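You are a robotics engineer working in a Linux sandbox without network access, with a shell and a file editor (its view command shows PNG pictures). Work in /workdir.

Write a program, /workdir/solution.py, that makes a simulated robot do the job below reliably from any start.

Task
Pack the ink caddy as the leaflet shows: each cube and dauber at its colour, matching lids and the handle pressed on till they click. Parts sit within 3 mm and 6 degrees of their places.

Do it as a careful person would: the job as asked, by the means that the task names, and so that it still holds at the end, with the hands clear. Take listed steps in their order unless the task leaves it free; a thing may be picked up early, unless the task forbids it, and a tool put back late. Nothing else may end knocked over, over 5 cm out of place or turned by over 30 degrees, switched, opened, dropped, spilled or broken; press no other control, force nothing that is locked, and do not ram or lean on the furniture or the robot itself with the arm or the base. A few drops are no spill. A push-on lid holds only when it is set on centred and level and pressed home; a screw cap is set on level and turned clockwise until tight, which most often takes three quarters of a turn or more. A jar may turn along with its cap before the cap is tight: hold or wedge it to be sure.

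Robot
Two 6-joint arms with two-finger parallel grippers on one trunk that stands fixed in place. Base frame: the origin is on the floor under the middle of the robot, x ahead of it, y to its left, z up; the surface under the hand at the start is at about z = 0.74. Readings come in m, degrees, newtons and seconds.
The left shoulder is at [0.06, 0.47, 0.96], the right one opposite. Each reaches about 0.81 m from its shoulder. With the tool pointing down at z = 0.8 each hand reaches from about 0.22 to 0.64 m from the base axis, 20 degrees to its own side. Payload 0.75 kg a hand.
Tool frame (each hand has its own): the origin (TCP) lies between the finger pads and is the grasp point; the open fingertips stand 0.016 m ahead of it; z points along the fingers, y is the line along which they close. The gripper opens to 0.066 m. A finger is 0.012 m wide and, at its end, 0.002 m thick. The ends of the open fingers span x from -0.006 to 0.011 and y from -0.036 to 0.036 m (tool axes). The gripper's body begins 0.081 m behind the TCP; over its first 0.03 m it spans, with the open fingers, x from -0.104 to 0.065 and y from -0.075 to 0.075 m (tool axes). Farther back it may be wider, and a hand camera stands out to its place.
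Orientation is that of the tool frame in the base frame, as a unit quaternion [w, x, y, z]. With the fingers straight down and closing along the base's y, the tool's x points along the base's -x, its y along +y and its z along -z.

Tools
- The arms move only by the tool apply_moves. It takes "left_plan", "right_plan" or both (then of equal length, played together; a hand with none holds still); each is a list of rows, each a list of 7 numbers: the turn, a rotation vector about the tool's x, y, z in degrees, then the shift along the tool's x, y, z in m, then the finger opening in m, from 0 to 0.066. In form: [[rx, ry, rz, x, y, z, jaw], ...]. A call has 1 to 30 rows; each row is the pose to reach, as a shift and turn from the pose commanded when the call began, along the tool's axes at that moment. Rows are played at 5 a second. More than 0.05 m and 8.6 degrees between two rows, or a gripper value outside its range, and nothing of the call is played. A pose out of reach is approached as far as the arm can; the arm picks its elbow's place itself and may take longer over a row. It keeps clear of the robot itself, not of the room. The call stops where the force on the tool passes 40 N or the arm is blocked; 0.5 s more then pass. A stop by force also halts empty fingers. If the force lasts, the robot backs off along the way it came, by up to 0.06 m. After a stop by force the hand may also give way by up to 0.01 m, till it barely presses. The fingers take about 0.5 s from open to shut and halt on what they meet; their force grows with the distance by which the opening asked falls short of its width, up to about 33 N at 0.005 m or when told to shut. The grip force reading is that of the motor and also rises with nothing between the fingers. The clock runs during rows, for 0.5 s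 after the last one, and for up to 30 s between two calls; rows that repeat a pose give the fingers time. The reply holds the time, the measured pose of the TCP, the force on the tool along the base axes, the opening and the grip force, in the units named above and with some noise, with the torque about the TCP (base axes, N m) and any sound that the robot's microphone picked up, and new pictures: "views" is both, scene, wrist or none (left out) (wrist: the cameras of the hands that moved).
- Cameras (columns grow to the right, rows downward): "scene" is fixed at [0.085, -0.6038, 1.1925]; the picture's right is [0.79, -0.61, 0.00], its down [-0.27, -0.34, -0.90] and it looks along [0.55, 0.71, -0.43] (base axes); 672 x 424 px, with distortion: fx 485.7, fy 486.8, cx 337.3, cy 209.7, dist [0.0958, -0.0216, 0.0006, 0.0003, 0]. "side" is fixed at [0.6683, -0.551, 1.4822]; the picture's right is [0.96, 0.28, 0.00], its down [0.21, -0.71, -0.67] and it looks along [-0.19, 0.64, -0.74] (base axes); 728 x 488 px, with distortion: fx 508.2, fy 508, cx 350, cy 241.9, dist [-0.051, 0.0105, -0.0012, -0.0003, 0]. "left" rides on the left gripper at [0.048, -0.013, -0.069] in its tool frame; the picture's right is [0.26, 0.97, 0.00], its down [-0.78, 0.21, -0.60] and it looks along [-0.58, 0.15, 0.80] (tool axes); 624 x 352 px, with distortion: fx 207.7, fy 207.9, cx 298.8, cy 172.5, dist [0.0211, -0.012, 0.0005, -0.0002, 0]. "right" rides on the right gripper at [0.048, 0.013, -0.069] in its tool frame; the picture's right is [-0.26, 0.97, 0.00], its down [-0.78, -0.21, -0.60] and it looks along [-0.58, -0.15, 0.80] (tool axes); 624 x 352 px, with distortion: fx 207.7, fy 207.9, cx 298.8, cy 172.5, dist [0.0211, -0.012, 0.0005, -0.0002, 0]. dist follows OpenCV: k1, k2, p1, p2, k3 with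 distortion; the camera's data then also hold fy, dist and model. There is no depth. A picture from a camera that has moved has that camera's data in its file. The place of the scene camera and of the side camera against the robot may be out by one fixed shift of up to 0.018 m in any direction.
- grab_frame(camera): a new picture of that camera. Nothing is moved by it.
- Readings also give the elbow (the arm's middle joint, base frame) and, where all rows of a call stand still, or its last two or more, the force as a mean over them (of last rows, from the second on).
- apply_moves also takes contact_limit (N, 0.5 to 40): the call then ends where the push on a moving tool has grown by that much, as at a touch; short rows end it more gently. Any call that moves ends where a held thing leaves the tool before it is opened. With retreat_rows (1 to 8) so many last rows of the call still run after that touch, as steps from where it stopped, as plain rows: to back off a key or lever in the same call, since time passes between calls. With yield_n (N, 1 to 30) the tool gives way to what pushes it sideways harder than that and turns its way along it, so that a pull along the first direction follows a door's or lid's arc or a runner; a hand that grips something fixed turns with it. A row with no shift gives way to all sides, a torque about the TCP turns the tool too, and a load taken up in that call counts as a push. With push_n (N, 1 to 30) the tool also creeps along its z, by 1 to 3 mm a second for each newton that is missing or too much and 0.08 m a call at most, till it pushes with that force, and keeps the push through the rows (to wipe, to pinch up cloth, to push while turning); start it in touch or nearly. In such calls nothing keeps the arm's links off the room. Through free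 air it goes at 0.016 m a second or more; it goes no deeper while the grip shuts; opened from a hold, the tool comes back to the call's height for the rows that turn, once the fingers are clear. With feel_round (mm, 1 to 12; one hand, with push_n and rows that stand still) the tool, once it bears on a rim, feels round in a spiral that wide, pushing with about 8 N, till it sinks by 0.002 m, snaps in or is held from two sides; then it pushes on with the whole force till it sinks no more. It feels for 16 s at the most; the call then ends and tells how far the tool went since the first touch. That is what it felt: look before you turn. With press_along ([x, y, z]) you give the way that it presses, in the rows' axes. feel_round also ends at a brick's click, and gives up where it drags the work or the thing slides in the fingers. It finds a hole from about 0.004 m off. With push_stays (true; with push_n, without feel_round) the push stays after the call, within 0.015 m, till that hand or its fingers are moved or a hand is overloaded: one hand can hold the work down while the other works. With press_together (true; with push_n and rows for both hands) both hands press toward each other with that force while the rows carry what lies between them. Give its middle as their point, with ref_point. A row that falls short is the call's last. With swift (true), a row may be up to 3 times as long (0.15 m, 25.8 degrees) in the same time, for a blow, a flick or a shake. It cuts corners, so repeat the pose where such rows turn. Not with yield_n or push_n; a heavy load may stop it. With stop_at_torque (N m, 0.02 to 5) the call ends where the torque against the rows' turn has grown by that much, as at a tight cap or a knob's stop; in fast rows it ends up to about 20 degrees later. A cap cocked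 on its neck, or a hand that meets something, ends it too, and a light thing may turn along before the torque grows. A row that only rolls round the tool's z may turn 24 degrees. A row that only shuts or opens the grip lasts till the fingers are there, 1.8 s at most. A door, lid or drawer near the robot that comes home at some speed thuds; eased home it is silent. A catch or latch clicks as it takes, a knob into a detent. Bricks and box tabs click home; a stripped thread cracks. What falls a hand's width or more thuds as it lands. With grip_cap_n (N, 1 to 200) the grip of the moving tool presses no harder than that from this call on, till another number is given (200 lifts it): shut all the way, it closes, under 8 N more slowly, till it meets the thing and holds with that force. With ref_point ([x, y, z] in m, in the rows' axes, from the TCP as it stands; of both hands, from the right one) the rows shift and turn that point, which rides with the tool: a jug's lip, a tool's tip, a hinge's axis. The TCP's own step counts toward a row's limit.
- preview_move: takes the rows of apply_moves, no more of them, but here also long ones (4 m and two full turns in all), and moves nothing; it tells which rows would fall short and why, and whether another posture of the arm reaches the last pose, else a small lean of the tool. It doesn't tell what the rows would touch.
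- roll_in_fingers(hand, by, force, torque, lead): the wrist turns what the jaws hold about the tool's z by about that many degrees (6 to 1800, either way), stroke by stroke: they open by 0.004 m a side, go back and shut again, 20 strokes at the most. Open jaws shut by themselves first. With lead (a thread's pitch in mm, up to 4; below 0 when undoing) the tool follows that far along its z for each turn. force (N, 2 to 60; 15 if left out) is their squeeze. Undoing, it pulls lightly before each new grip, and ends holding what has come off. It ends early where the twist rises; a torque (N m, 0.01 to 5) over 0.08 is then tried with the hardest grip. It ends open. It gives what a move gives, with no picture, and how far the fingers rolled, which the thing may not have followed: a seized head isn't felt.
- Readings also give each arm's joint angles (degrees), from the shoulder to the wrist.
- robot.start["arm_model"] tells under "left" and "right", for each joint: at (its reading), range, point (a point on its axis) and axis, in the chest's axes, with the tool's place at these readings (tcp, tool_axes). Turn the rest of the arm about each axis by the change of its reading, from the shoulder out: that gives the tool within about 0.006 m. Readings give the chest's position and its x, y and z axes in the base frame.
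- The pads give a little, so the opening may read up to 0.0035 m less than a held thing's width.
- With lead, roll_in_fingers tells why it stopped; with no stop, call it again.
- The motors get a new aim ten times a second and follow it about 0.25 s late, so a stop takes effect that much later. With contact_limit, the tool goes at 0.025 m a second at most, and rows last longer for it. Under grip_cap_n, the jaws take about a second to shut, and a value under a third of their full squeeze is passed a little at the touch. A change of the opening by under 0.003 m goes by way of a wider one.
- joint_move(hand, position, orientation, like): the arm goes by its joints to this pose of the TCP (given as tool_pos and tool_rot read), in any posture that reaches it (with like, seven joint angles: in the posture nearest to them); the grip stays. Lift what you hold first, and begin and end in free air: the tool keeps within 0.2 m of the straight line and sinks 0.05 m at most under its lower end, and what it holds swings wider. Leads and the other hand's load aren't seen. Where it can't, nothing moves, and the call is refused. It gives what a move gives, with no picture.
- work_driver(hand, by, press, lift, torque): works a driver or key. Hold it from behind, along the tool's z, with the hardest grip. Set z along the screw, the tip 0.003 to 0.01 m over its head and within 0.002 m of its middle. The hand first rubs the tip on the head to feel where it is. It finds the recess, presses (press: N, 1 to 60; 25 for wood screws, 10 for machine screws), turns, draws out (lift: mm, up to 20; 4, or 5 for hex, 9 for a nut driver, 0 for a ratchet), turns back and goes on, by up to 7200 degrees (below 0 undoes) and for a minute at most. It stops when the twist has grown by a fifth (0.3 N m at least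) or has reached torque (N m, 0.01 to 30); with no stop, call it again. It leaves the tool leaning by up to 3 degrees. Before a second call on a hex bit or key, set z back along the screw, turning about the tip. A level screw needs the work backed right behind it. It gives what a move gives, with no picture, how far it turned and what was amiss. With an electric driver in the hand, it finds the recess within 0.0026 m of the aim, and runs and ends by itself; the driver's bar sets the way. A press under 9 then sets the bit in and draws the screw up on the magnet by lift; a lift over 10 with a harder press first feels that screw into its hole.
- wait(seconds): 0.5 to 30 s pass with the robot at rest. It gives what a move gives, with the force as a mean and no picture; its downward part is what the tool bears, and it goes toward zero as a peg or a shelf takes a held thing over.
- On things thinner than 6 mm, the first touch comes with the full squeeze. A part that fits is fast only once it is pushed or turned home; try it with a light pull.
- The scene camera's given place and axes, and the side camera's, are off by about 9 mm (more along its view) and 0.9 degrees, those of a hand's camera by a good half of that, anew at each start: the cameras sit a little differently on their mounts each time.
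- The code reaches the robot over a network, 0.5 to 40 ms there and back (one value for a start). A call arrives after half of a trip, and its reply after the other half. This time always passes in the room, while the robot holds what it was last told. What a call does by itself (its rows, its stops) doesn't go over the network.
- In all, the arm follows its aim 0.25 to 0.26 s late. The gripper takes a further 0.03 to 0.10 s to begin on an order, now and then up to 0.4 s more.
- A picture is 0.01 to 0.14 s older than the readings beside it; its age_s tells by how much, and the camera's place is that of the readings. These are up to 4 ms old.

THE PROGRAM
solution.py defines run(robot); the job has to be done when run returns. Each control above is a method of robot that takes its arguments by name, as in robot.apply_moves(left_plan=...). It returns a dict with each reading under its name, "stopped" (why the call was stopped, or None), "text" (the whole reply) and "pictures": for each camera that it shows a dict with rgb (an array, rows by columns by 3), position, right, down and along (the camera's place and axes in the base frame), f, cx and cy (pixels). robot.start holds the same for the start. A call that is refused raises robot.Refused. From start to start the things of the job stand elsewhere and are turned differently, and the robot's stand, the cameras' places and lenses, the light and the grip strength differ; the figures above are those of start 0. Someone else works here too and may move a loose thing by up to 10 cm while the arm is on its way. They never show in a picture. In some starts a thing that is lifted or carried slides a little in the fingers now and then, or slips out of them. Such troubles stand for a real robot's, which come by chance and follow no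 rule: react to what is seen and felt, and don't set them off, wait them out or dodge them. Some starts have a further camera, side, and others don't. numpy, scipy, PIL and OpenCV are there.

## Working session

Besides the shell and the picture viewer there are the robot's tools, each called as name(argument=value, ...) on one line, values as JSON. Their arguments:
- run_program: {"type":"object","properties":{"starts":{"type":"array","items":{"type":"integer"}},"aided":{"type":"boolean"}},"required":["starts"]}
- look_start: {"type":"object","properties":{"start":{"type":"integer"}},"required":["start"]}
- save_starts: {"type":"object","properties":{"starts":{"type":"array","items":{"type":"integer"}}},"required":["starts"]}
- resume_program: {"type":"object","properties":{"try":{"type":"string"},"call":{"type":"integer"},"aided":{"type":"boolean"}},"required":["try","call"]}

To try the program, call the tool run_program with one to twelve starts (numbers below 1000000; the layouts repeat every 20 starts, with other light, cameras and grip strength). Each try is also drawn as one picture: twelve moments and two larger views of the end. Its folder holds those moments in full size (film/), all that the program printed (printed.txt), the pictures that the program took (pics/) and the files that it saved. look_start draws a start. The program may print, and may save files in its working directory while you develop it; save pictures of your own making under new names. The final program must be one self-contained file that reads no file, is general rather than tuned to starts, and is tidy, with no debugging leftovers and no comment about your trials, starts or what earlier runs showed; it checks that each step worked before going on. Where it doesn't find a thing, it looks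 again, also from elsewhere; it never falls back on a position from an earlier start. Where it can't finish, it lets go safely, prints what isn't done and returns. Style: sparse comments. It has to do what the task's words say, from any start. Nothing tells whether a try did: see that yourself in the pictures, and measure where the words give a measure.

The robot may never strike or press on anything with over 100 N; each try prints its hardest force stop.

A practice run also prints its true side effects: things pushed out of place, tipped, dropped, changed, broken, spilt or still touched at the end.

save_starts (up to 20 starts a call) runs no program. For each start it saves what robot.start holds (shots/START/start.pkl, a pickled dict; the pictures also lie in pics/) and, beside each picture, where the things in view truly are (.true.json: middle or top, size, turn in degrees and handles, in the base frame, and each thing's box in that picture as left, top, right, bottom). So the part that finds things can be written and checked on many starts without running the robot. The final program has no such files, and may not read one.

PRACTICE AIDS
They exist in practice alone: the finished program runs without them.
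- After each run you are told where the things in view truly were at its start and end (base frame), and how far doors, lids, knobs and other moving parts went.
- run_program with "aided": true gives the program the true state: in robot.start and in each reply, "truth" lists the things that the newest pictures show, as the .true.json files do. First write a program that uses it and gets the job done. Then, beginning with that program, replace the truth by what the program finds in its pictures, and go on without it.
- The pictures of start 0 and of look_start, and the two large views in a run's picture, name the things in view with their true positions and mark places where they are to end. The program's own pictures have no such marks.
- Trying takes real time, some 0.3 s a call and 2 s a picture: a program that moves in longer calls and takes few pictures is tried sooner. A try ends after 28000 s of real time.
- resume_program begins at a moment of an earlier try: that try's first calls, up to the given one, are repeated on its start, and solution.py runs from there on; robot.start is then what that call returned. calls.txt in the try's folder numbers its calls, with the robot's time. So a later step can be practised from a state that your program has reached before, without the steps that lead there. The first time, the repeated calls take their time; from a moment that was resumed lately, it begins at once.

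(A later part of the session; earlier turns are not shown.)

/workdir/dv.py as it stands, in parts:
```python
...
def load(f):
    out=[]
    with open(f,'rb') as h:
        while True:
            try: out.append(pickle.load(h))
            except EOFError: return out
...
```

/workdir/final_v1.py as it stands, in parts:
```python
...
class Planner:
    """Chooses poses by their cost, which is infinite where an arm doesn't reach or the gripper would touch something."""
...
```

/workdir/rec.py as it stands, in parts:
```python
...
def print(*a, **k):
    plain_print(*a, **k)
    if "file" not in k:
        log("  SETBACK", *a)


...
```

View /workdir/runs/037_start112/film.png

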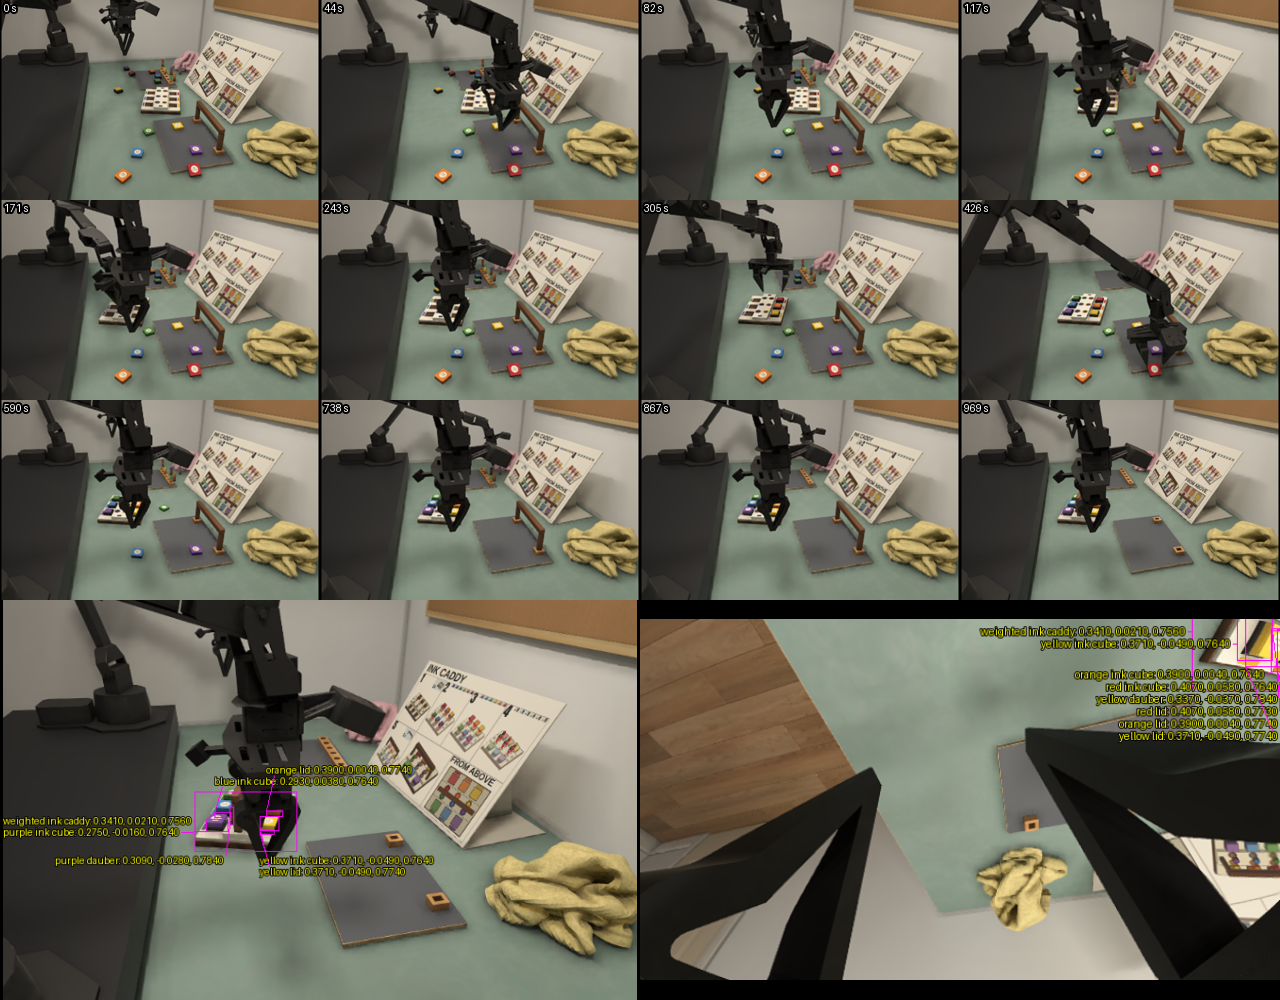

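View /workdir/start0/pics/000_side.png

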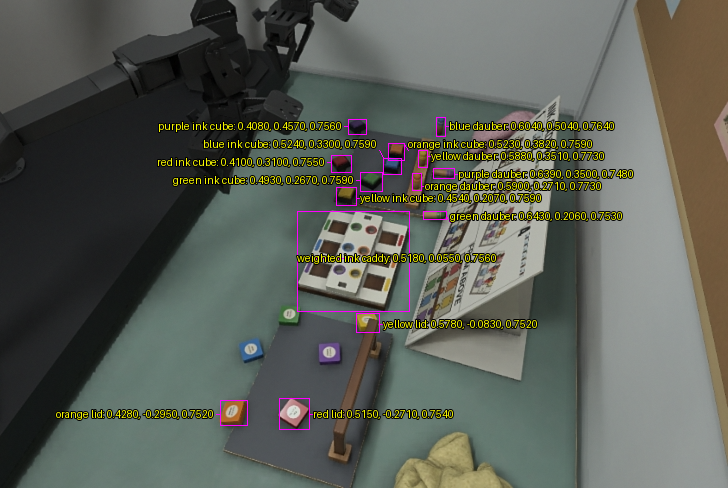

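```bash
cd /workdir && cat src/g_arm.py; sed -n 1,329p src/f_parts.py | sed -n '1,120p'
```

```text
# ---------------------------------------------------------------- arm control

class Setback(Exception):
    """A step did not work; the robot withdraws and tries again."""


class CaddyLost(Setback):
    """The caddy has to be sought again."""


STIFFNESS = np.array([155, 265, 260, 70, 40, 10])


def parking(hand):
    return pointing((0.33, 0.4 * SIDE[hand], 0.98))


def lead(q, sense):
    """How far past these angles the joints are told to go, against weight and friction, when moving in this sense."""
    lower = np.sin(q[1] + q[2])
    weight = -np.array([0, 1.17 * np.sin(q[1] + BEND) + 0.78 * lower, 0.41 * lower, 0, 0, 0])
    return rad(weight + sense * np.array([0.14, 0.38 - 0.56 * weight[1], 0.42, 0.18, 0.2, 0.15]))


def eased(count):
    s = np.arange(1, count + 1) / count
    return s * s * (3 - 2 * s)


def between(A, B, share):
    return frame(A[:3, :3] @ turn(share * turn_of(A[:3, :3].T @ B[:3, :3])), A[:3, 3] + share * (B - A)[:3, 3])


def arc(hand, start, end):
    """A path on which the joints turn evenly."""
    poses = [forward(hand, start + share * (end - start)) for share in np.linspace(0, 1, 9)]
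    distance, angle = np.max([apart(A, B) for A, B in zip(poses, poses[1:])], 0)
    return [start + share * (end - start) for share in eased(int(12 * max(distance / 0.032, angle / 7)) + 2)]


def stepped(hand, start, end):
    """The way between two commands, in steps that a row can make."""
    distance, angle = apart(forward(hand, start), forward(hand, end))
    return np.linspace(start, end, int(max(distance / 0.046, angle / 8)) + 2)[1:]


class Arm:
    """One arm, driven in calibrated coordinates. Its soft joints are told to go past their aims."""

    def __init__(self, robot, hand, calibration):
        self.robot, self.hand, self.calibration = robot, hand, calibration
        self.jaw, self.clicks = OPEN, 0
        self.load = self.hold = self.grasp = None
        self.read(robot.start)
        self.synchronise()

    def read(self, reply):
        self.q = joints_read(self.hand, reply)
        self.reply, self.opening = reply, reply[f"{self.hand}_width"]
        self.listen(reply)

    def listen(self, reply):
        self.clicks += str(reply.get("heard")).count("snap") - str(reply.get("heard")).count("pop")

    def synchronise(self):
        """Makes the commanded pose known, which all rows refer to."""
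        self.command = self.q + lead(self.q, 0)
        T = forward(self.hand, self.command)
        x, y, z, w = Rotation.from_matrix(T[:3, :3]).as_quat()
        try:
            self.read(self.robot.joint_move(hand=self.hand, position=T[:3, 3].tolist(), orientation=[w, x, y, z],
                                            like=list(self.reply[f"{self.hand}_joint angles"])))
        except self.robot.Refused:
            self.command = self.q
        self.aim, self.sense, self.bias, self.force = self.q, np.zeros(6), np.zeros(6), np.zeros(3)

    @property
    def pose(self):
        return self.calibration.tool(self.hand, self.q)

    @property
    def target(self):
        return self.calibration.tool(self.hand, self.aim)

    @property
    def parked(self):
        return apart(self.pose, parking(self.hand))[0] < 0.05

    def joints_for(self, T):
        return self.calibration.joints(self.hand, T)

    def outline(self):
        """Points on the gripper and its load, in the tool's frame."""
        load = [apply(self.hold, self.load.hull)] if self.load else []
        return np.vstack([gripper(max(self.jaw, self.opening)), *load])

    def send(self, commands):
        back = inv(forward(self.hand, self.command))
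        steps = [twist_of(back @ forward(self.hand, command)) for command in commands]
        rows = np.array([[*deg(step[:3]), *step[3:], self.jaw] for step in steps]).tolist()
        self.read(self.robot.apply_moves(**{f"{self.hand}_plan": rows}, views="none"))
        self.command, stopped = commands[-1], self.reply["stopped"]
        if "out of reach" in self.reply["text"]:
            self.calibration.dead_ends[self.hand].append(self.q)
            stopped = stopped or "out of reach"
        if stopped:
            self.synchronise()
        if self.load and self.opening < 0.5 * self.grasp.width:
            self.load.pose, self.load = flat(*self.pose[:2, 3], yaw_of(self.pose @ self.hold)), None
            raise Setback("it has slipped out of the fingers")
        if stopped:
            raise Setback(f"the {self.hand} arm was stopped: {stopped}")

    def give(self, q, force):
        """The joints' deflection when the fingertips push with this force."""
        T, J = forward(self.hand, q), jacobian(self.hand, q)
        push = T[:3, :3].T @ force
        return J.T @ np.r_[np.cross(TIP, push), push] / STIFFNESS

    def play(self, path, forces=None):
        """Follows a path of joint angles, in free air or pushing with these forces."""
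        commands, last = [], self.aim
        for k, q in enumerate(path):
            going = abs(q - last) > rad(0.05)
            self.sense, last = np.where(going, np.sign(q - last), self.sense), np.where(going, q, last)
            commands.append(q + lead(q, self.sense) + self.bias + (0 if forces is None else self.give(q, forces[k])))
        rows = [row for a, b in zip([self.command, *commands], [*commands, commands[-1]]) for row in stepped(self.hand, a, b)]
        for k in range(0, len(rows), 30):
            self.send(rows[k:k + 30])
        self.aim, self.force = path[-1], np.zeros(3) if forces is None else forces[-1]
        if forces is None:
            if apart(self.pose, self.target)[0] > 0.02:
                self.synchronise()
                raise Setback(f"the {self.hand} arm was held up")
            self.bias, self.aim = np.clip(self.bias + 0.6 * (self.aim - self.q), *rad([-1.5, 1.5])), self.q

    def line(self, A, B, step=0.02):
        """A straight path, with rows of at most this length."""
        distance, angle = apart(A, B)
        return [self.joints_for(between(A, B, share)) for share in eased(int(1.5 * max(distance / step, angle / 5)) + 1)]

    def slide(self, T, step=0.02):
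        self.play(self.line(self.target, T, step))

    def settle(self, T):
        for _ in range(4):
            self.slide(T, 0.01)
            if norm((self.pose - T)[:2, 3]) < 0.6 * MM:
                break

    def work(self, stages, step=2 * MM):
        """Moves the tool slowly, in touch with something, through stages that each give a pose and a force."""
        path, forces = [], []
        for (A, a), (B, b) in zip([(self.target, self.force), *stages], stages):
            distance, angle = apart(A, B)
            count = int(max(distance / step, angle / 1.5, norm(b - a) / 5)) + 1
            shares = np.minimum(np.arange(1, count + 2) / count, 1)
            path += [self.joints_for(between(A, B, s)) for s in shares]
            forces += [a + s * (b - a) for s in shares]
        self.play(path, forces)

    def relax(self, force=0 * Z):
        """Takes the push off, or down to this force, without pulling back."""
        self.aim, self.sense = self.q, np.zeros(6)
        self.play([self.q] * 2, [force] * 2)

    def grip(self, opening):
        self.jaw = opening
        self.send([self.command] * 2)

    def picture(self):
        reply = self.robot.grab_frame(camera=self.hand)
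        self.listen(reply)
        return View(reply["pictures"][self.hand], self.hand, self.q, self.opening)

    def look(self):
        view = self.picture()
        self.calibration.place(view)
        hide_fingers(view, self.calibration.mounts[self.hand])
        return view


# ---------------------------------------------------------------- the parts

def chroma(rgb):
    rgb = np.asarray(rgb, float)
    return rgb - rgb.mean(-1, keepdims=True)


PALETTE = {"red": (190, 45, 55), "orange": (220, 120, 45), "yellow": (220, 190, 45),
           "green": (70, 145, 65), "blue": (55, 120, 200), "purple": (120, 65, 170)}
TINT = {colour: unit(chroma(rgb)) for colour, rgb in PALETTE.items()}
WOOD, WALNUT = unit(chroma((200, 160, 115))), unit((0.85, -0.8, -0.6))
FACES = np.array([X, Y, -X, -Y])


def stack_edges(eye, levels, contrast, corner=0.0):
    """Outline of a convex stack of squares, each given by its half width and height in millimetres."""
    half, z = np.array(levels).T * MM
    sides = [(FACES @ eye - half[i]) * (z[i + 1] - z[i]) + (eye[2] - z[i]) * (half[i] - half[i + 1]) > 0
             for i in range(len(z) - 1)]
    front = np.array([np.full(4, eye[2] < z[0]), *sides, np.full(4, eye[2] > z[-1])])
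    rows = []
    for k, i in itertools.product(range(4), range(len(z))):
        out, along = FACES[k], FACES[(k + 1) % 4]
        if front[i, k] != front[i + 1, k]:
            middle, end = out * half[i] + z[i] * Z, along * (half[i] - corner)
            rows.append(line_edge(middle - end, middle + end, unit(z.mean() * Z - middle), contrast, 7))
        if i and front[i, k] != front[i, (k + 1) % 4]:
            a, b = [(out + along) * (half[j] - corner) + z[j] * Z for j in (i - 1, i)]
            aside = unit(np.cross(Z, eye - a))
            aside *= np.sign(aside @ a)
            rows.append(line_edge(a + aside * corner, b + aside * corner, -aside, contrast, int(1 + (b - a)[2] / 0.0045)))
    return np.vstack(rows)


def box_edges(eye, box, contrast, counts, corner):
    """Outline of an upright box with rounded edges, with so many samples on those along x, y and z."""
    centre, half, axes = box.pose[:3, 3], box.half - corner, np.eye(3)
    rows = [np.zeros((0, 12))]
    for k, s, t in itertools.product(range(3), (1, -1), (1, -1)):
        i, j = (k + 1) % 3, (k + 2) % 3
        if counts[k] and (s * (eye - centre)[i] > half[i]) != (t * (eye - centre)[j] > half[j]):
            middle, end = centre + s * half[i] * axes[i] + t * half[j] * axes[j], half[k] * axes[k]
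            aside = unit(np.cross(end, eye - middle))
            aside *= np.sign(aside @ (middle - centre))
            rows.append(line_edge(middle + corner * aside - end, middle + corner * aside + end, -aside, contrast, counts[k]))
    return np.vstack(rows)


def rod_edges(eye, radius, heights, contrast):
    toward, swing = np.arctan2(eye[1], eye[0]), np.arccos(min(radius / np.hypot(*eye[:2]), 1))
    outs = [np.array([np.cos(a), np.sin(a), 0]) for a in (toward - swing, toward + swing)]
    return np.vstack([edge_rows(out * radius + np.outer(heights, Z), Z, -out, contrast) for out in outs])


def arc_edges(eye, radius, height, inward, contrast, angles=(-50, -25, 0, 25, 50)):
    a = np.arctan2(eye[1], eye[0]) + rad(angles)
    out = np.c_[np.cos(a), np.sin(a), 0 * a]
    return edge_rows(out * radius + height * Z, np.cross(Z, out), inward, contrast)


def dome_edges(eye, radius, bottom, top, contrast):
    size = np.array([radius, radius, top - bottom])
    sight = (eye - bottom * Z) / size
    way, distance = unit(sight), norm(sight)
    across, a = unit(np.cross(way, Z)), rad(np.arange(0, 181, 18))[:, None]
    ball = way / distance + np.sqrt(max(1 - distance ** -2, 0)) * (np.cos(a) * across + np.sin(a) * np.cross(across, way))
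    points, normals = ball * size + bottom * Z, unit(ball / size)
    return edge_rows(points, unit(np.cross(normals, eye - points)), -normals, contrast)


def face_spots(half, height, ticks):
    """Points and normals on the four sides of a square prism, given in millimetres."""
    return np.array([[*(out * half + np.cross(Z, out) * tick + height * Z) * MM, *out] for out in FACES for tick in ticks])


def plate_spots(height, up, ticks):
    return np.array([[x * MM, y * MM, height * MM, 0, 0, up] for x in ticks for y in ticks])


def ring_spots(radius, height, rise=0):
    out = -circle_edge(np.zeros(3), 1, DARK, 8)[:, 6:9]
    return np.c_[(out * radius + height * Z) * MM, out * np.cos(rad(rise)) + Z * np.sin(rad(rise))]


def tilted(tilts, headings, spins):
    return np.array([rz(rad(h)) @ ry(rad(t)) @ rz(rad(s)) for t in tilts for h in headings for s in spins])


SPINS, COMPASS, PITCHES = range(0, 90, 15), range(0, 360, 15), np.arange(-180, 180, 7.5)


class Grasp:
    """The fingertips at x, z (millimetres) of a piece of a part, with the tool pitched from that piece's axis."""

    def __init__(self, pitch, x, z, width, piece=np.eye(4), overhung=False):
        self.pitch, self.width, self.piece, self.overhung = pitch, width, piece, overhung
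        self.tool = piece @ pointing((x * np.sign(pitch) * MM, 0, z * MM), 0, pitch) @ shift(*-TIP)

    def way_out(self, tool):
        return -tool[:3, 2] if self.overhung else upward(tool)

    def centred(self, hold):
        """The pads centre the piece and turn it square to them."""
        held = hold @ self.piece
        z = unit(held[:3, 2] * [1, 0, 1])
        return frame(np.c_[np.cross(Y, z), Y, z], held[:3, 3] * [1, 0, 1]) @ inv(self.piece)


class Part:
    """A thing to pack. Its frame has z up from the middle of its foot.

    pinch: where the fingertips go, by the tool's pitch; pitches: those with which it can be set in
    depth: how far it sinks into its place; marking: where else the caddy bears its colour
    entered: how high it may stand before it is pushed home; leeway: how much the fingers open to leave it there
    askew: poses in which it may get stuck in its place, looking much as it should
    slack: how far off its middle it may have been taken
    presses: the forces to try until it clicks
    skin: spots on its surface, by their colour
    attitudes: how it may lie, in groups; mishaps: how else, once it has been handled
    """
```

```bash
cd /workdir && sed -n 120,329p src/f_parts.py; sed -n 1,50p src/c_caddy.py; python - <<'E'
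import json,glob
for s in range(20):
    f=glob.glob(f'shots/{s}/pics/000_scene.true.json')[0]
    for t in json.load(open(f))['things']:
        if 'caddy' in t['name']: print(s,t['centre'],t['yaw'])
E
```

```text
    """

    sides, round, clicks, presses, pitches, slack, looseness, tile = 4, False, False, [], (-10, 38), [0], 1, 1000
    entered, leeway, askew = 9 * MM, 9 * MM, []

    def __init__(self, colour=None):
        self.colour, self.shade, self.tint = colour, colour, TINT.get(colour)
        self.pose = self.place = self.marking = None
        self.lost, self.packed, self.handled, self.moves, self.doubts = True, False, False, 0, 0
        self.guises = [self]
        self.spins = frame(rz(np.arange(self.sides) * 2 * np.pi / self.sides))
        self.crust = np.vstack([box.crust(6 * MM) for box in self.boxes])
        x, z = (np.interp(abs(PITCHES), list(self.pinch), values) for values in zip(*self.pinch.values()))
        self.grasps = [Grasp(*spot, self.width) for spot in zip(PITCHES, x, z)]

    def __str__(self):
        return " ".join(filter(None, (self.colour, type(self).__name__.lower())))

    @property
    def middle(self):
        return apply(self.pose, self.height / 2 * Z)

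    def bright_edges(self, eye):
        """The edges that no shadow can imitate."""
        return self.edges(eye)

    def fit(self, views, pose, pivot, sigma, screens=()):
        """Fits the part's pose, which may shift and turn about the pivot's axes by some sigma."""
        inside = inv(pivot) @ pose

        def placed(model):
            return lambda eye: edges_at(inside, model(apply(inv(inside), eye)))
        rough = fit_pose(views, placed(self.bright_edges), pivot, 2 * sigma, (6, 4, 3, 2), screens)
        fine = fit_pose(views, placed(self.edges), rough.pose, sigma, (2, 2), screens, pivot)
        return Fit(fine.pose @ inside, np.sqrt(rough.share * fine.share), fine.count, hidden=fine.hidden)

    def fit_held(self, views, tool, hold):
        """How the part sits between the fingertips, in which it may have slid and turned."""
        best, lead = Fit(hold), -np.inf
        down, pivot = -unit(tool[2, :3] * [1, 0, 1]), shift(*TIP)
        for along, sunk, angle in itertools.product(self.slack, (0, 3.5, -3.5, 7, -7, 10.5, -10.5), (0, 12, -12, 26, -26)):
            start = frame(ry(rad(angle)), TIP + sunk * MM * down) @ inv(pivot) @ hold @ shift(along * MM)
            odds = abs(along) / 80 + abs(sunk) / 120 + abs(angle) / 200
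            if 1 - odds - abs(along) / 80 > lead:
                fit = self.fit(views, tool @ start, tool @ pivot, spread([1.5, 6, 1.5], [2.5, 0.7, 2.5]))
                if fit.share - odds > lead:
                    best, lead = Fit(inv(tool) @ fit.pose, fit.share), fit.share - odds
        return best

    def aside(self, caddy, tool):
        """How far beside its place it hovers, to show against the caddy's white."""
        return 12 * MM * tool[:3, 0]

    def solids(self, pose):
        return [box.placed(pose) for box in self.boxes]

    def like(self, pose, other):
        """Of the poses that look the same as this one, the nearest to the other."""
        R = pose[:3, :3].T @ other[:3, :3]
        spin = np.arctan2(R[1, 0] - R[0, 1], R[0, 0] + R[1, 1])
        return pose @ frame(rz(spin if self.round else spin - wrap(spin, 2 * np.pi / self.sides)))

    def rests(self, spot):
        """Poses in which the part can be put down at a spot: upright, on its side, or still upside down."""
        level = [0, 180] if self.sides == 4 and self.pose is not None and tilt_of(self.pose) > 135 else [0]
        turns = np.r_[tilted(level, [0], range(0, 360 // self.sides, 30)), tilted([90], range(0, 360, 30), [90])]
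        middles = spot - np.outer(apply(frame(turns), self.hull - self.height / 2 * Z)[..., 2].min(1), Z)
        return frame(turns, middles - turns[..., 2] * self.height / 2)


class Cube(Part):
    width, height, depth = 33 * MM, 20 * MM, 6 * MM
    pinch = {0: (0, 7.8), 45: (0, 11), 135: (0, 11), 180: (0, 5)}
    boxes = [block(16.5, 16.5, 0, 13.2), block(14, 14, 13.2, 19.7)]
    hull = np.vstack([box.corners for box in boxes])
    painted = tinged = boxes[1]
    skin = {None: np.r_[plate_spots(19.7, 1, (-9, 0, 9)), face_spots(14, 15.5, (-7, 7))],
            "black": np.r_[face_spots(16.5, 9.5, (-11, 0, 11)), plate_spots(0, -1, (-10, 0, 10))]}
    attitudes = [tilted([0], [0], SPINS), tilted([20], range(0, 360, 30), SPINS), tilted([90], COMPASS, [0])]
    mishaps = [tilted([45], range(0, 360, 30), SPINS), tilted([180], [0], SPINS)]
    askew = [frame(R) @ frame(ry(-np.arctan(6 / (33.6 - slid))), (slid - 16.5) * MM * X) @ frame(R.T, 16.5 * MM * X)
             for R in rz(rad(range(0, 360, 90))) for slid in (2, 5.5, 9)]

    def __init__(self, colour):
        super().__init__(colour)
        self.guises.append(BlackCube())

    def bright_edges(self, eye):
        pad = stack_edges(eye, [(14.05, 13.2), (14.05, 16.4), (12.1, 19.7)], self.tint)
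        return pad[~block(16, 16, 0, 12.5).hides(pad[:, :3], eye)]

    def edges(self, eye):
        body = stack_edges(eye, [(16.4, 0), (16.5, 13.2)], DARK)
        return np.vstack([body[~block(14, 14, 13.2, 17).hides(body[:, :3], eye, 1.5 * MM)], self.bright_edges(eye)])

    def way_in(self, corner):
        """One corner dips into the pocket and slides to its walls; then the cube is levelled."""
        def tipped(along, up, tilt):
            pivot = corner * self.width / 2
            return frame(turn(np.cross(Z, corner) * rad(tilt)), pivot + (corner * along + Z * up) * MM) @ shift(*-pivot)
        return [(tipped(-2, 10, 5), 0 * Z), (tipped(-2, 3, 5), -5 * Z), (tipped(1.5, 3, 5), 0.5 * corner - 5 * Z),
                (tipped(1, 0, 0), 0.5 * corner - 6 * Z), (shift(), -8 * Z)]


class BlackCube(Part):
    """How a cube looks whose pad is turned away."""

    width, height, depth, pinch, boxes, hull = Cube.width, Cube.height, Cube.depth, Cube.pinch, Cube.boxes, Cube.hull
    painted, tinged, skin = boxes[0], block(16.5, 16.5, 0, 19.7), {None: Cube.skin["black"]}
    attitudes, mishaps = [tilted([180], [0], SPINS), tilted([90], COMPASS, [0])], []

    def __init__(self):
        super().__init__()
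        self.shade = "black"

    def edges(self, eye):
        return stack_edges(eye, [(16.4, 0), (16.5, 13.2)], DARK)


class Lid(Part):
    width, height, depth, clicks, presses = 33.3 * MM, 10.6 * MM, 5.3 * MM, True, [15]
    pinch = {0: (0, 2.4), 45: (0, 5.8), 135: (0, 5.8), 180: (0, 8.2)}
    boxes = [block(16.4, 16.4, 0, 10.6)]
    hull = boxes[0].corners
    painted = tinged = boxes[0]
    skin = {None: np.r_[plate_spots(10.6, 1, (-12.5, 12.5)), ring_spots(13.5, 10.6, 90), face_spots(16.4, 5, (-10, 0, 10)),
                        plate_spots(0, -1, (-11, 11)), ring_spots(6, 0, -90)],
            "label": ring_spots(7.5, 10.6, 90)}
    attitudes = [tilted([0], [0], SPINS), tilted([18], range(0, 360, 30), SPINS), tilted([180], [0], SPINS)]
    mishaps = [tilted([45], range(0, 360, 30), SPINS), tilted([90], COMPASS, [0]), tilted([155], range(0, 360, 30), SPINS)]

    def __init__(self, colour):
        super().__init__(colour)
        self.shade = "pale " + colour

    def edges(self, eye):
        outline = stack_edges(eye, [(16.4, 0), (16.4, 10.6)], self.tint, 2.3 * MM)
        if eye[2] < self.height + 0.15 * norm(eye):
            return outline
        return np.vstack([outline, circle_edge(self.height * Z, 10 * MM, unit(-self.tint - 0.7 * DARK))])

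    def way_in(self, corner):
        return [(shift(z=8 * MM), 0 * Z), (shift(z=-MM), -3 * Z), (shift(z=-MM), -10 * Z)]


class Dauber(Part):
    width, height, depth, sides, round, entered = 16 * MM, 48 * MM, 12 * MM, 24, True, 10 * MM
    pinch = {0: (0, 30), 30: (0.5, 30), 45: (1.5, 30), 90: (5, 26), 135: (1.5, 20), 180: (0, 18)}
    boxes = [block(7.3, 7.3, 0, 47)]
    hull = np.r_[ring_spots(7.8, 0), ring_spots(7.8, 42), ring_spots(3, 48)][:, :3]
    painted, tinged = block(7, 7, 29, 47), boxes[0]
    skin = {None: np.r_[plate_spots(48, 1, [0]), ring_spots(4.5, 46, 55), ring_spots(7.6, 41, 10), ring_spots(7.8, 32.5)],
            "wood": np.vstack([ring_spots(7.8, height) for height in (3, 10, 17, 24)])}
    attitudes = [tilted([0], [0], [0]), tilted([90], COMPASS, [0]), tilted([66], COMPASS, [0])]
    mishaps = [tilted([45], range(0, 360, 30), [0]), tilted([115], COMPASS, [0])]
    askew = frame(tilted([10], range(0, 360, 45), [0]), 6 * MM * Z) @ shift(z=-6 * MM)

    def edges(self, eye):
        endwise = abs(unit(eye - self.height / 2 * Z)[2])
        paint, wood = unit(self.tint - 0.6 * WOOD), unit(WOOD + 0.5 * endwise * DARK)
        body = np.linspace(3, 26, 1 + int(8 * np.sqrt(1 - endwise ** 2))) * MM
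        return np.vstack([rod_edges(eye, 7.7 * MM, body, wood), rod_edges(eye, 7.8 * MM, [32 * MM], self.tint),
                          dome_edges(eye, 7.7 * MM, 41 * MM, 48 * MM, self.tint), arc_edges(eye, 7.8 * MM, 29 * MM, Z, paint),
                          arc_edges(eye, 7.5 * MM * np.sign(eye[2]), 0.5 * MM, Z, wood)])

    def aside(self, caddy, tool):
        return (-24 if self.place[0, 3] > 0 else 24) * MM * caddy[:3, 0]

    def way_in(self, corner):
        return [(shift(z=16 * MM), 0 * Z), (shift(z=7 * MM), 0 * Z), (shift(), -3 * Z)]


class Handle(Part):
    width, height, depth, sides, clicks, presses, pitches = 16 * MM, 91 * MM, 12 * MM, 2, True, [14, 18, 22], (-16, 23)
    pinch = {0: (0, 77), 30: (0, 79)}
    boxes = [block(92, 7.9, 72.7, 90.5), block(4.7, 7.2, 0, 72.7, 87), block(4.7, 7.2, 0, 72.7, -87)]
    hull = np.vstack([box.corners for box in boxes])
    painted = tinged = boxes[0]
    slack, looseness, tile, leeway = [0, 6, -6, 12, -12, 18, -18], np.array([0.3, 0.3, 0.3, 1.2, 1.2, 1]), 15, 24 * MM
    skin = {None: np.array([[x, y * 7.5, 81 if y else 90.5, 0, y, y == 0] for x in range(-84, 85, 14) for y in (-1, 0, 1)]
                           + [[x, y * 6.8, z, 0, y, 0] for x in (-87, 87) for y in (-1, 1) for z in (25, 40, 55)]) * [MM, MM, MM, 1, 1, 1]}
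    attitudes = [tilted([0], [0], range(0, 180, 4)), tilted([90], range(0, 360, 4), [90])]
    mishaps = [tilted([tilt], range(0, 360, 4), [90]) for tilt in (105, 75, 50)]

    def __init__(self):
        super().__init__()
        self.shade = "walnut"
        # where it lies flat or stands far away, it is taken by a leg
        leg = flat(87 * MM, 0, np.pi / 2, 0)
        self.grasps = [grasp for grasp in self.grasps if abs(grasp.pitch) <= 30]
        self.grasps += [Grasp(way * pitch, (pitch - 20) / 20, 36, 10.4 * MM, leg, True)
                        for way in (1, -1) for pitch in (45, 52, 60, 75, 90, 105)]

    def edges(self, eye):
        rows = []
        for box, counts, corner in zip(self.boxes, [(24, 8, 4), (0, 0, 14), (0, 0, 14)], (3 * MM, 0, 0)):
            edges = box_edges(eye, box, WALNUT, counts, corner)
            for other in self.boxes:
                if other is not box:
                    edges = edges[~other.hides(edges[:, :3], eye, 1.5 * MM)]
            rows.append(edges)
        return np.vstack(rows)

    def aside(self, caddy, tool):
        return np.zeros(3)

    def way_in(self, corner):
        return [(shift(z=16 * MM), 0 * Z), (shift(z=7 * MM), 0 * Z), (shift(z=4 * MM), -8 * Z), (shift(), -10 * Z)]


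# ---------------------------------------------------------------- the caddy

PITCH, DECK, SPINE, POCKET_FLOOR = 56 * MM, 20 * MM, 32 * MM, 14 * MM
SLOTS = [(column, row) for row in (1, -1) for column in (-1, 0, 1)]
CADDY_BOXES = [block(100, 82, 0, 20), block(98, 29, 20, 32)]


def pocket(slot, height=POCKET_FLOOR):
    return np.array([slot[0] * PITCH, slot[1] * 51 * MM, height])


def colour_bar(slot):
    return np.array([slot[0] * PITCH, slot[1] * 74.5 * MM, DECK])


def hole(slot, height=SPINE):
    return np.array([slot[0] * PITCH, slot[1] * 15 * MM, height])


def caddy_marks():
    rows = []
    for slot in SLOTS:
        rows += [square_edges(pocket(slot, DECK), 17.1 * MM, 17.1 * MM, DARK, 5), circle_edge(hole(slot), 11.3 * MM, DARK)]
        for s in (-1, 1):
            middle = colour_bar(slot) + s * 3.5 * MM * Y
            rows += [line_edge(middle - 13 * MM * X, middle + 13 * MM * X, -s * Y, DARK, 4),
                     edge_rows(colour_bar(slot) + s * 14.9 * MM * X, Y, -s * X, DARK)]
    for s in (-1, 1):
        rows += [square_edges(np.array([s * 87 * MM, 0, SPINE]), 5.25 * MM, 7.25 * MM, DARK, 2),
                 line_edge((-0.09, s * 0.08, DECK), (0.09, s * 0.08, DECK), s * Y, DARK, 14)]
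        rows += [line_edge((s * 0.098, t * 0.035, DECK), (s * 0.098, t * 0.075, DECK), s * X, DARK, 4) for t in (-1, 1)]
    return np.vstack(rows)


CADDY_MARKS = caddy_marks()


def caddy_edges(eye):
    behind = CADDY_BOXES[1].hides(CADDY_MARKS[:, :3], eye, 1.5 * MM)
    return CADDY_MARKS[~behind | (CADDY_MARKS[:, 2] > DECK + MM)]


def band_pass(image, valid):
    def blur(sigma):
        return cv2.GaussianBlur(image * valid, (0, 0), sigma) / (cv2.GaussianBlur(valid, (0, 0), sigma) + 1e-3)
    return np.tanh(3 * (blur(0.8) - blur(5))) * valid


def caddy_pattern(u, v):
    u, v = abs(u), abs(v)
0 [0.518, 0.055, 0.756] -90.0
1 [0.544, 0.035, 0.756] 175.0
2 [0.519, 0.04, 0.756] -86.0
3 [0.498, 0.048, 0.756] 171.0
4 [0.539, 0.048, 0.756] 164.0
5 [0.507, 0.002, 0.756] -89.0
6 [0.51, -0.006, 0.756] 16.0
7 [0.531, 0.058, 0.756] 85.0
8 [0.486, 0.037, 0.756] 5.0
9 [0.513, 0.035, 0.756] -88.0
10 [0.485, 0.001, 0.756] 114.0
11 [0.486, 0.059, 0.756] 16.0
12 [0.507, 0.059, 0.756] -106.0
13 [0.494, 0.052, 0.756] -93.0
14 [0.505, 0.051, 0.756] -81.0
15 [0.518, 0.014, 0.756] -95.0
16 [0.512, 0.047, 0.756] -92.0
17 [0.518, 0.055, 0.756] -90.0
18 [0.497, 0.048, 0.756] -85.0
19 [0.502, 0.064, 0.756] -95.0
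```

```bash
cd /workdir
cp -r src src_ctx15a && cat ed.py && sed -n 1,60p mc1.py && cat ev.py | head -60 && grep -n "def \|^class " src/a_geometry.py
```

```text
def sub(f,a,b):
    f='/workdir/'+f; s=open(f).read(); assert s.count(a)==1,(f,a,s.count(a)); open(f,'w').write(s.replace(a,b))
def between(f,a,b,new):
    f='/workdir/'+f; s=open(f).read(); assert s.count(a)==1,(f,a,s.count(a)); i=s.index(a); j=s.index(b,i+len(a)) if b else len(s); open(f,'w').write(s[:i]+new+s[j:])
# planner Monte Carlo on made-up layouts: mc1.py first last
from dv import *
L=pickle.load(open('v/layouts.pkl','rb')); Ls=list(L.values())
def scene_of(st):
    sc=Scene(); sc.caddy,sc.leaflet=st['caddy'],st['leaflet']
    for h in SIDE: sc.mats[h].pose=st['mats'][h]
    for p,d in zip(sc.parts,st['parts']): p.__dict__.update(d); p.moves=0
    return sc
side=lambda k:'right' if 6<=k<12 else 'left'
REL=[[inv(st['mats'][side(k)])@st['parts'][k]['pose'] for st in Ls] for k in range(18)]
HOME={0:(0,-58),1:(72*-1,6),2:(72,-58),3:(72,6),4:(0,6),5:(-72,-58)}
def gap(sc,p,boxes): return min([b.distance(apply(p.pose,p.crust)).min() for b in boxes]+[1])
def make(seed):
    r=np.random.default_rng(seed); st=Ls[r.integers(len(Ls))]; sc=scene_of(st)
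    for _ in range(50):
        sc.leaflet=Ls[r.integers(len(Ls))]['leaflet']
        if LEAFLET.placed(sc.leaflet).distance(apply(sc.caddy,CADDY_BOXES[0].corners)).min()>.02 and LEAFLET.placed(sc.leaflet).distance(apply(sc.handle.pose,sc.handle.crust)).min()>.03: break
    else: sc.leaflet=st['leaflet']
    for p in sc.parts[:-1]: p.lost=True
    page=LEAFLET.placed(sc.leaflet); foot=Box(sc.leaflet@shift(.09,0,.05),(.09,.21,.05))
    for k in r.permutation(18):
        p=sc.parts[k]; mat=sc.mats[side(k)].pose; rel=np.array(REL[k]); home=np.median(rel[:,:2,3],0)
        for tries in range(500):
            T=mat@rel[r.integers(len(rel))]
            inrack=p.round and norm(RACK_HOLES[:,:2]-(inv(mat)@T)[:2,3],axis=1).min()<.004 and tilt_of(T)<10
            if tilt_of(T)<4 and not inrack and r.random()<.85:
                pool=[norm(R[:2,3]-np.median(np.array(REL[j])[:,:2,3],0)) for j in range(k//6*6,k//6*6+6) for R in REL[j]]
                a=r.uniform(0,7); xy=apply(mat,np.r_[home+r.choice(pool)*r.uniform(.8,1.25)*np.array([np.cos(a),np.sin(a)]),0])
                T=flat(*xy[:2],r.uniform(0,7)); pts=apply(T,p.hull); z=top_of(sc.floors(),pts)
                if z.min()!=z.max(): continue
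                T[2,3]=z[0]
            p.pose=T
            if gap(sc,p,sc.things(p))<GAP or gap(sc,p,[page,foot])<LGAP or gap(sc,p,[b.placed(sc.caddy) for b in CADDY_BOXES])<.012 or not inrack and gap(sc,p,sc.holders())<.003: continue
            if p.middle[0]<.25 or min(norm((p.middle-shoulder(h))[:2]) for h in SIDE)>(.735 if p.round else .675): continue
            break
        p.lost=False
    return sc,st
GAP,LGAP=.011,.010
class Mock(Job):
    def __init__(s,sc,st):
        s.scene=sc; s.calibration=Calibration(); s.calibration.__dict__.update(st['cal']); s.planner=Planner(sc,s.calibration); s.trace=[]; s.n=0
    def transfer(s,part,m):
        s.n+=1; part.handled=True
        if not m.packs or m.opening<part.width+.01: s.trace.append(f"{part}:{m.hand[0]}{'P' if m.packs else ''}{'n' if m.opening<part.width+.01 else ''}")
        if m.packs: s.scene.note_packed(part)
        else: part.pose=m.target
    def search(s,part): part.lost=False
    def inspect(s): pass
    def draw_caddy(s):
        scene=s.scene; hook,pull,poses=s.planner.haul(); lane=[CADDY_BOXES[0].placed(p) for p in poses[2:]]
        for part in scene.parts:
            if not (part.lost or part.packed) and min(box.distance(apply(part.pose, part.hull)).min() for box in lane) < 0.012:
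                move = s.planner.plan(part, lane)
                if move: return s.transfer(part, move)
                s.trace.append(f'PLOUGH {part}')
        s.planner.hooking(apply(scene.caddy,hook),pull); scene.put_caddy(poses[-1])
    def attempt(s,action,*a):
        try: action(*a); return True
        except Setback as e: s.trace.append(f'!{a[0]} {e}'); return False
if __name__=='__main__':
# offline loader: Run("022_start20").view(call) -> View, .scene(call) -> Scene as it was
from dv import *
from PIL import Image
import os
class Run:
    def __init__(s,folder):
        s.folder=f'/workdir/runs/{folder}'; s.events=load(s.folder+'/events.pkl')
        s.looks={e['call']:e for e in s.events if e['kind']=='look'}
        grabs=[int(l.split()[0]) for l in open(s.folder+'/calls.txt') if 'grab_frame' in l]
        pics=sorted((f for f in glob.glob(s.folder+'/pics/*.png') if not os.path.basename(f).startswith('000')),key=lambda f:int(os.path.basename(f).split('_')[0]))
        s.pics={c:f[:-4] for c,f in zip(sorted(s.looks)[::-1],pics[::-1])}
    def cal(s,e):
        c=Calibration(); c.__dict__.update(e['state']['cal']); return c
    def view(s,call,cal=None):
        e=s.looks[call]; base=s.pics[call]; assert base.endswith(e['hand'])
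        j=json.load(open(base+'.json')); j['rgb']=np.array(Image.open(base+'.png').convert('RGB'))
        v=View(j,e['hand'],e['q'],e['opening']); c=cal or s.cal(e); c.place(v); hide_fingers(v,c.mounts[v.hand]); v.call=call; return v
    def scene(s,call):
        st=next(e for e in s.events if e['call']>=call)['state']; sc=Scene(); sc.caddy,sc.leaflet=st['caddy'],st['leaflet']
        for h in SIDE: sc.mats[h].pose=st['mats'][h]
        for p,d in zip(sc.parts,st['parts']): p.__dict__.update(d)
        for p in sc.parts:
            if p.place is not None and p is not sc.handle:
                for g in p.guises: g.marking=block(17,38,20,39,p.place[0,3]*1e3,41*np.sign(p.place[1,3]))
            if p.marking is None and p.place is not None: p.marking=CADDY_BOXES[0] if p is sc.handle else block(17,38,20,39,p.place[0,3]*1e3,41*np.sign(p.place[1,3]))
        return sc
    def truth(s,call): return s.looks[call]['truth']
def part_of(sc,name): return next(p for p in sc.parts if str(p)==name)
def tile(ims,cols):
    h=max(i.shape[0] for i in ims); w=max(i.shape[1] for i in ims); rows=-(-len(ims)//cols); out=np.zeros((rows*h,cols*w,3),np.uint8)
    for k,i in enumerate(ims): out[k//cols*h:k//cols*h+i.shape[0],k%cols*w:k%cols*w+i.shape[1]]=i
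    return out
def label(im,t): cv2.putText(im,str(t),(3,14),0,.5,(0,255,255),1,cv2.LINE_AA); return im
24:def frame(R=np.eye(3), p=(0, 0, 0)):
31:def shift(x=0, y=0, z=0):
35:def inv(T):
40:def apply(T, points):
46:def moved(T, step):
50:def about(axis):
54:    def rotation(angle):
63:def turn(vector):
67:def turn_of(R):
71:def twist(x):
75:def twist_of(T):
79:def apart(A, B):
85:def flat(x, y, yaw=0.0, z=TABLE):
89:def yaw_of(T):
93:def tilt_of(T):
97:def unit(v):
102:def largest(v):
106:def wrap(angle, period=2 * np.pi):
110:def spread(degrees, millimetres):
115:def pointing(position, heading=0.0, lean=0.0):
120:class Box:
121:    def __init__(self, pose, half):
124:    def placed(self, T):
127:    def distance(self, points):
131:    def hides(self, points, eye, margin=0.0):
139:    def crust(self, step):
145:    def corners(self):
149:def block(half_x, half_y, bottom, top, x=0.0, y=0.0):
161:def shoulder(hand):
165:def bearing(hand, spot):
170:def forward(hand, q):
179:def inverse(hand, T):
191:def jacobian(hand, q):
197:def joints_read(hand, reply):
207:def nominal_mount(hand):
```

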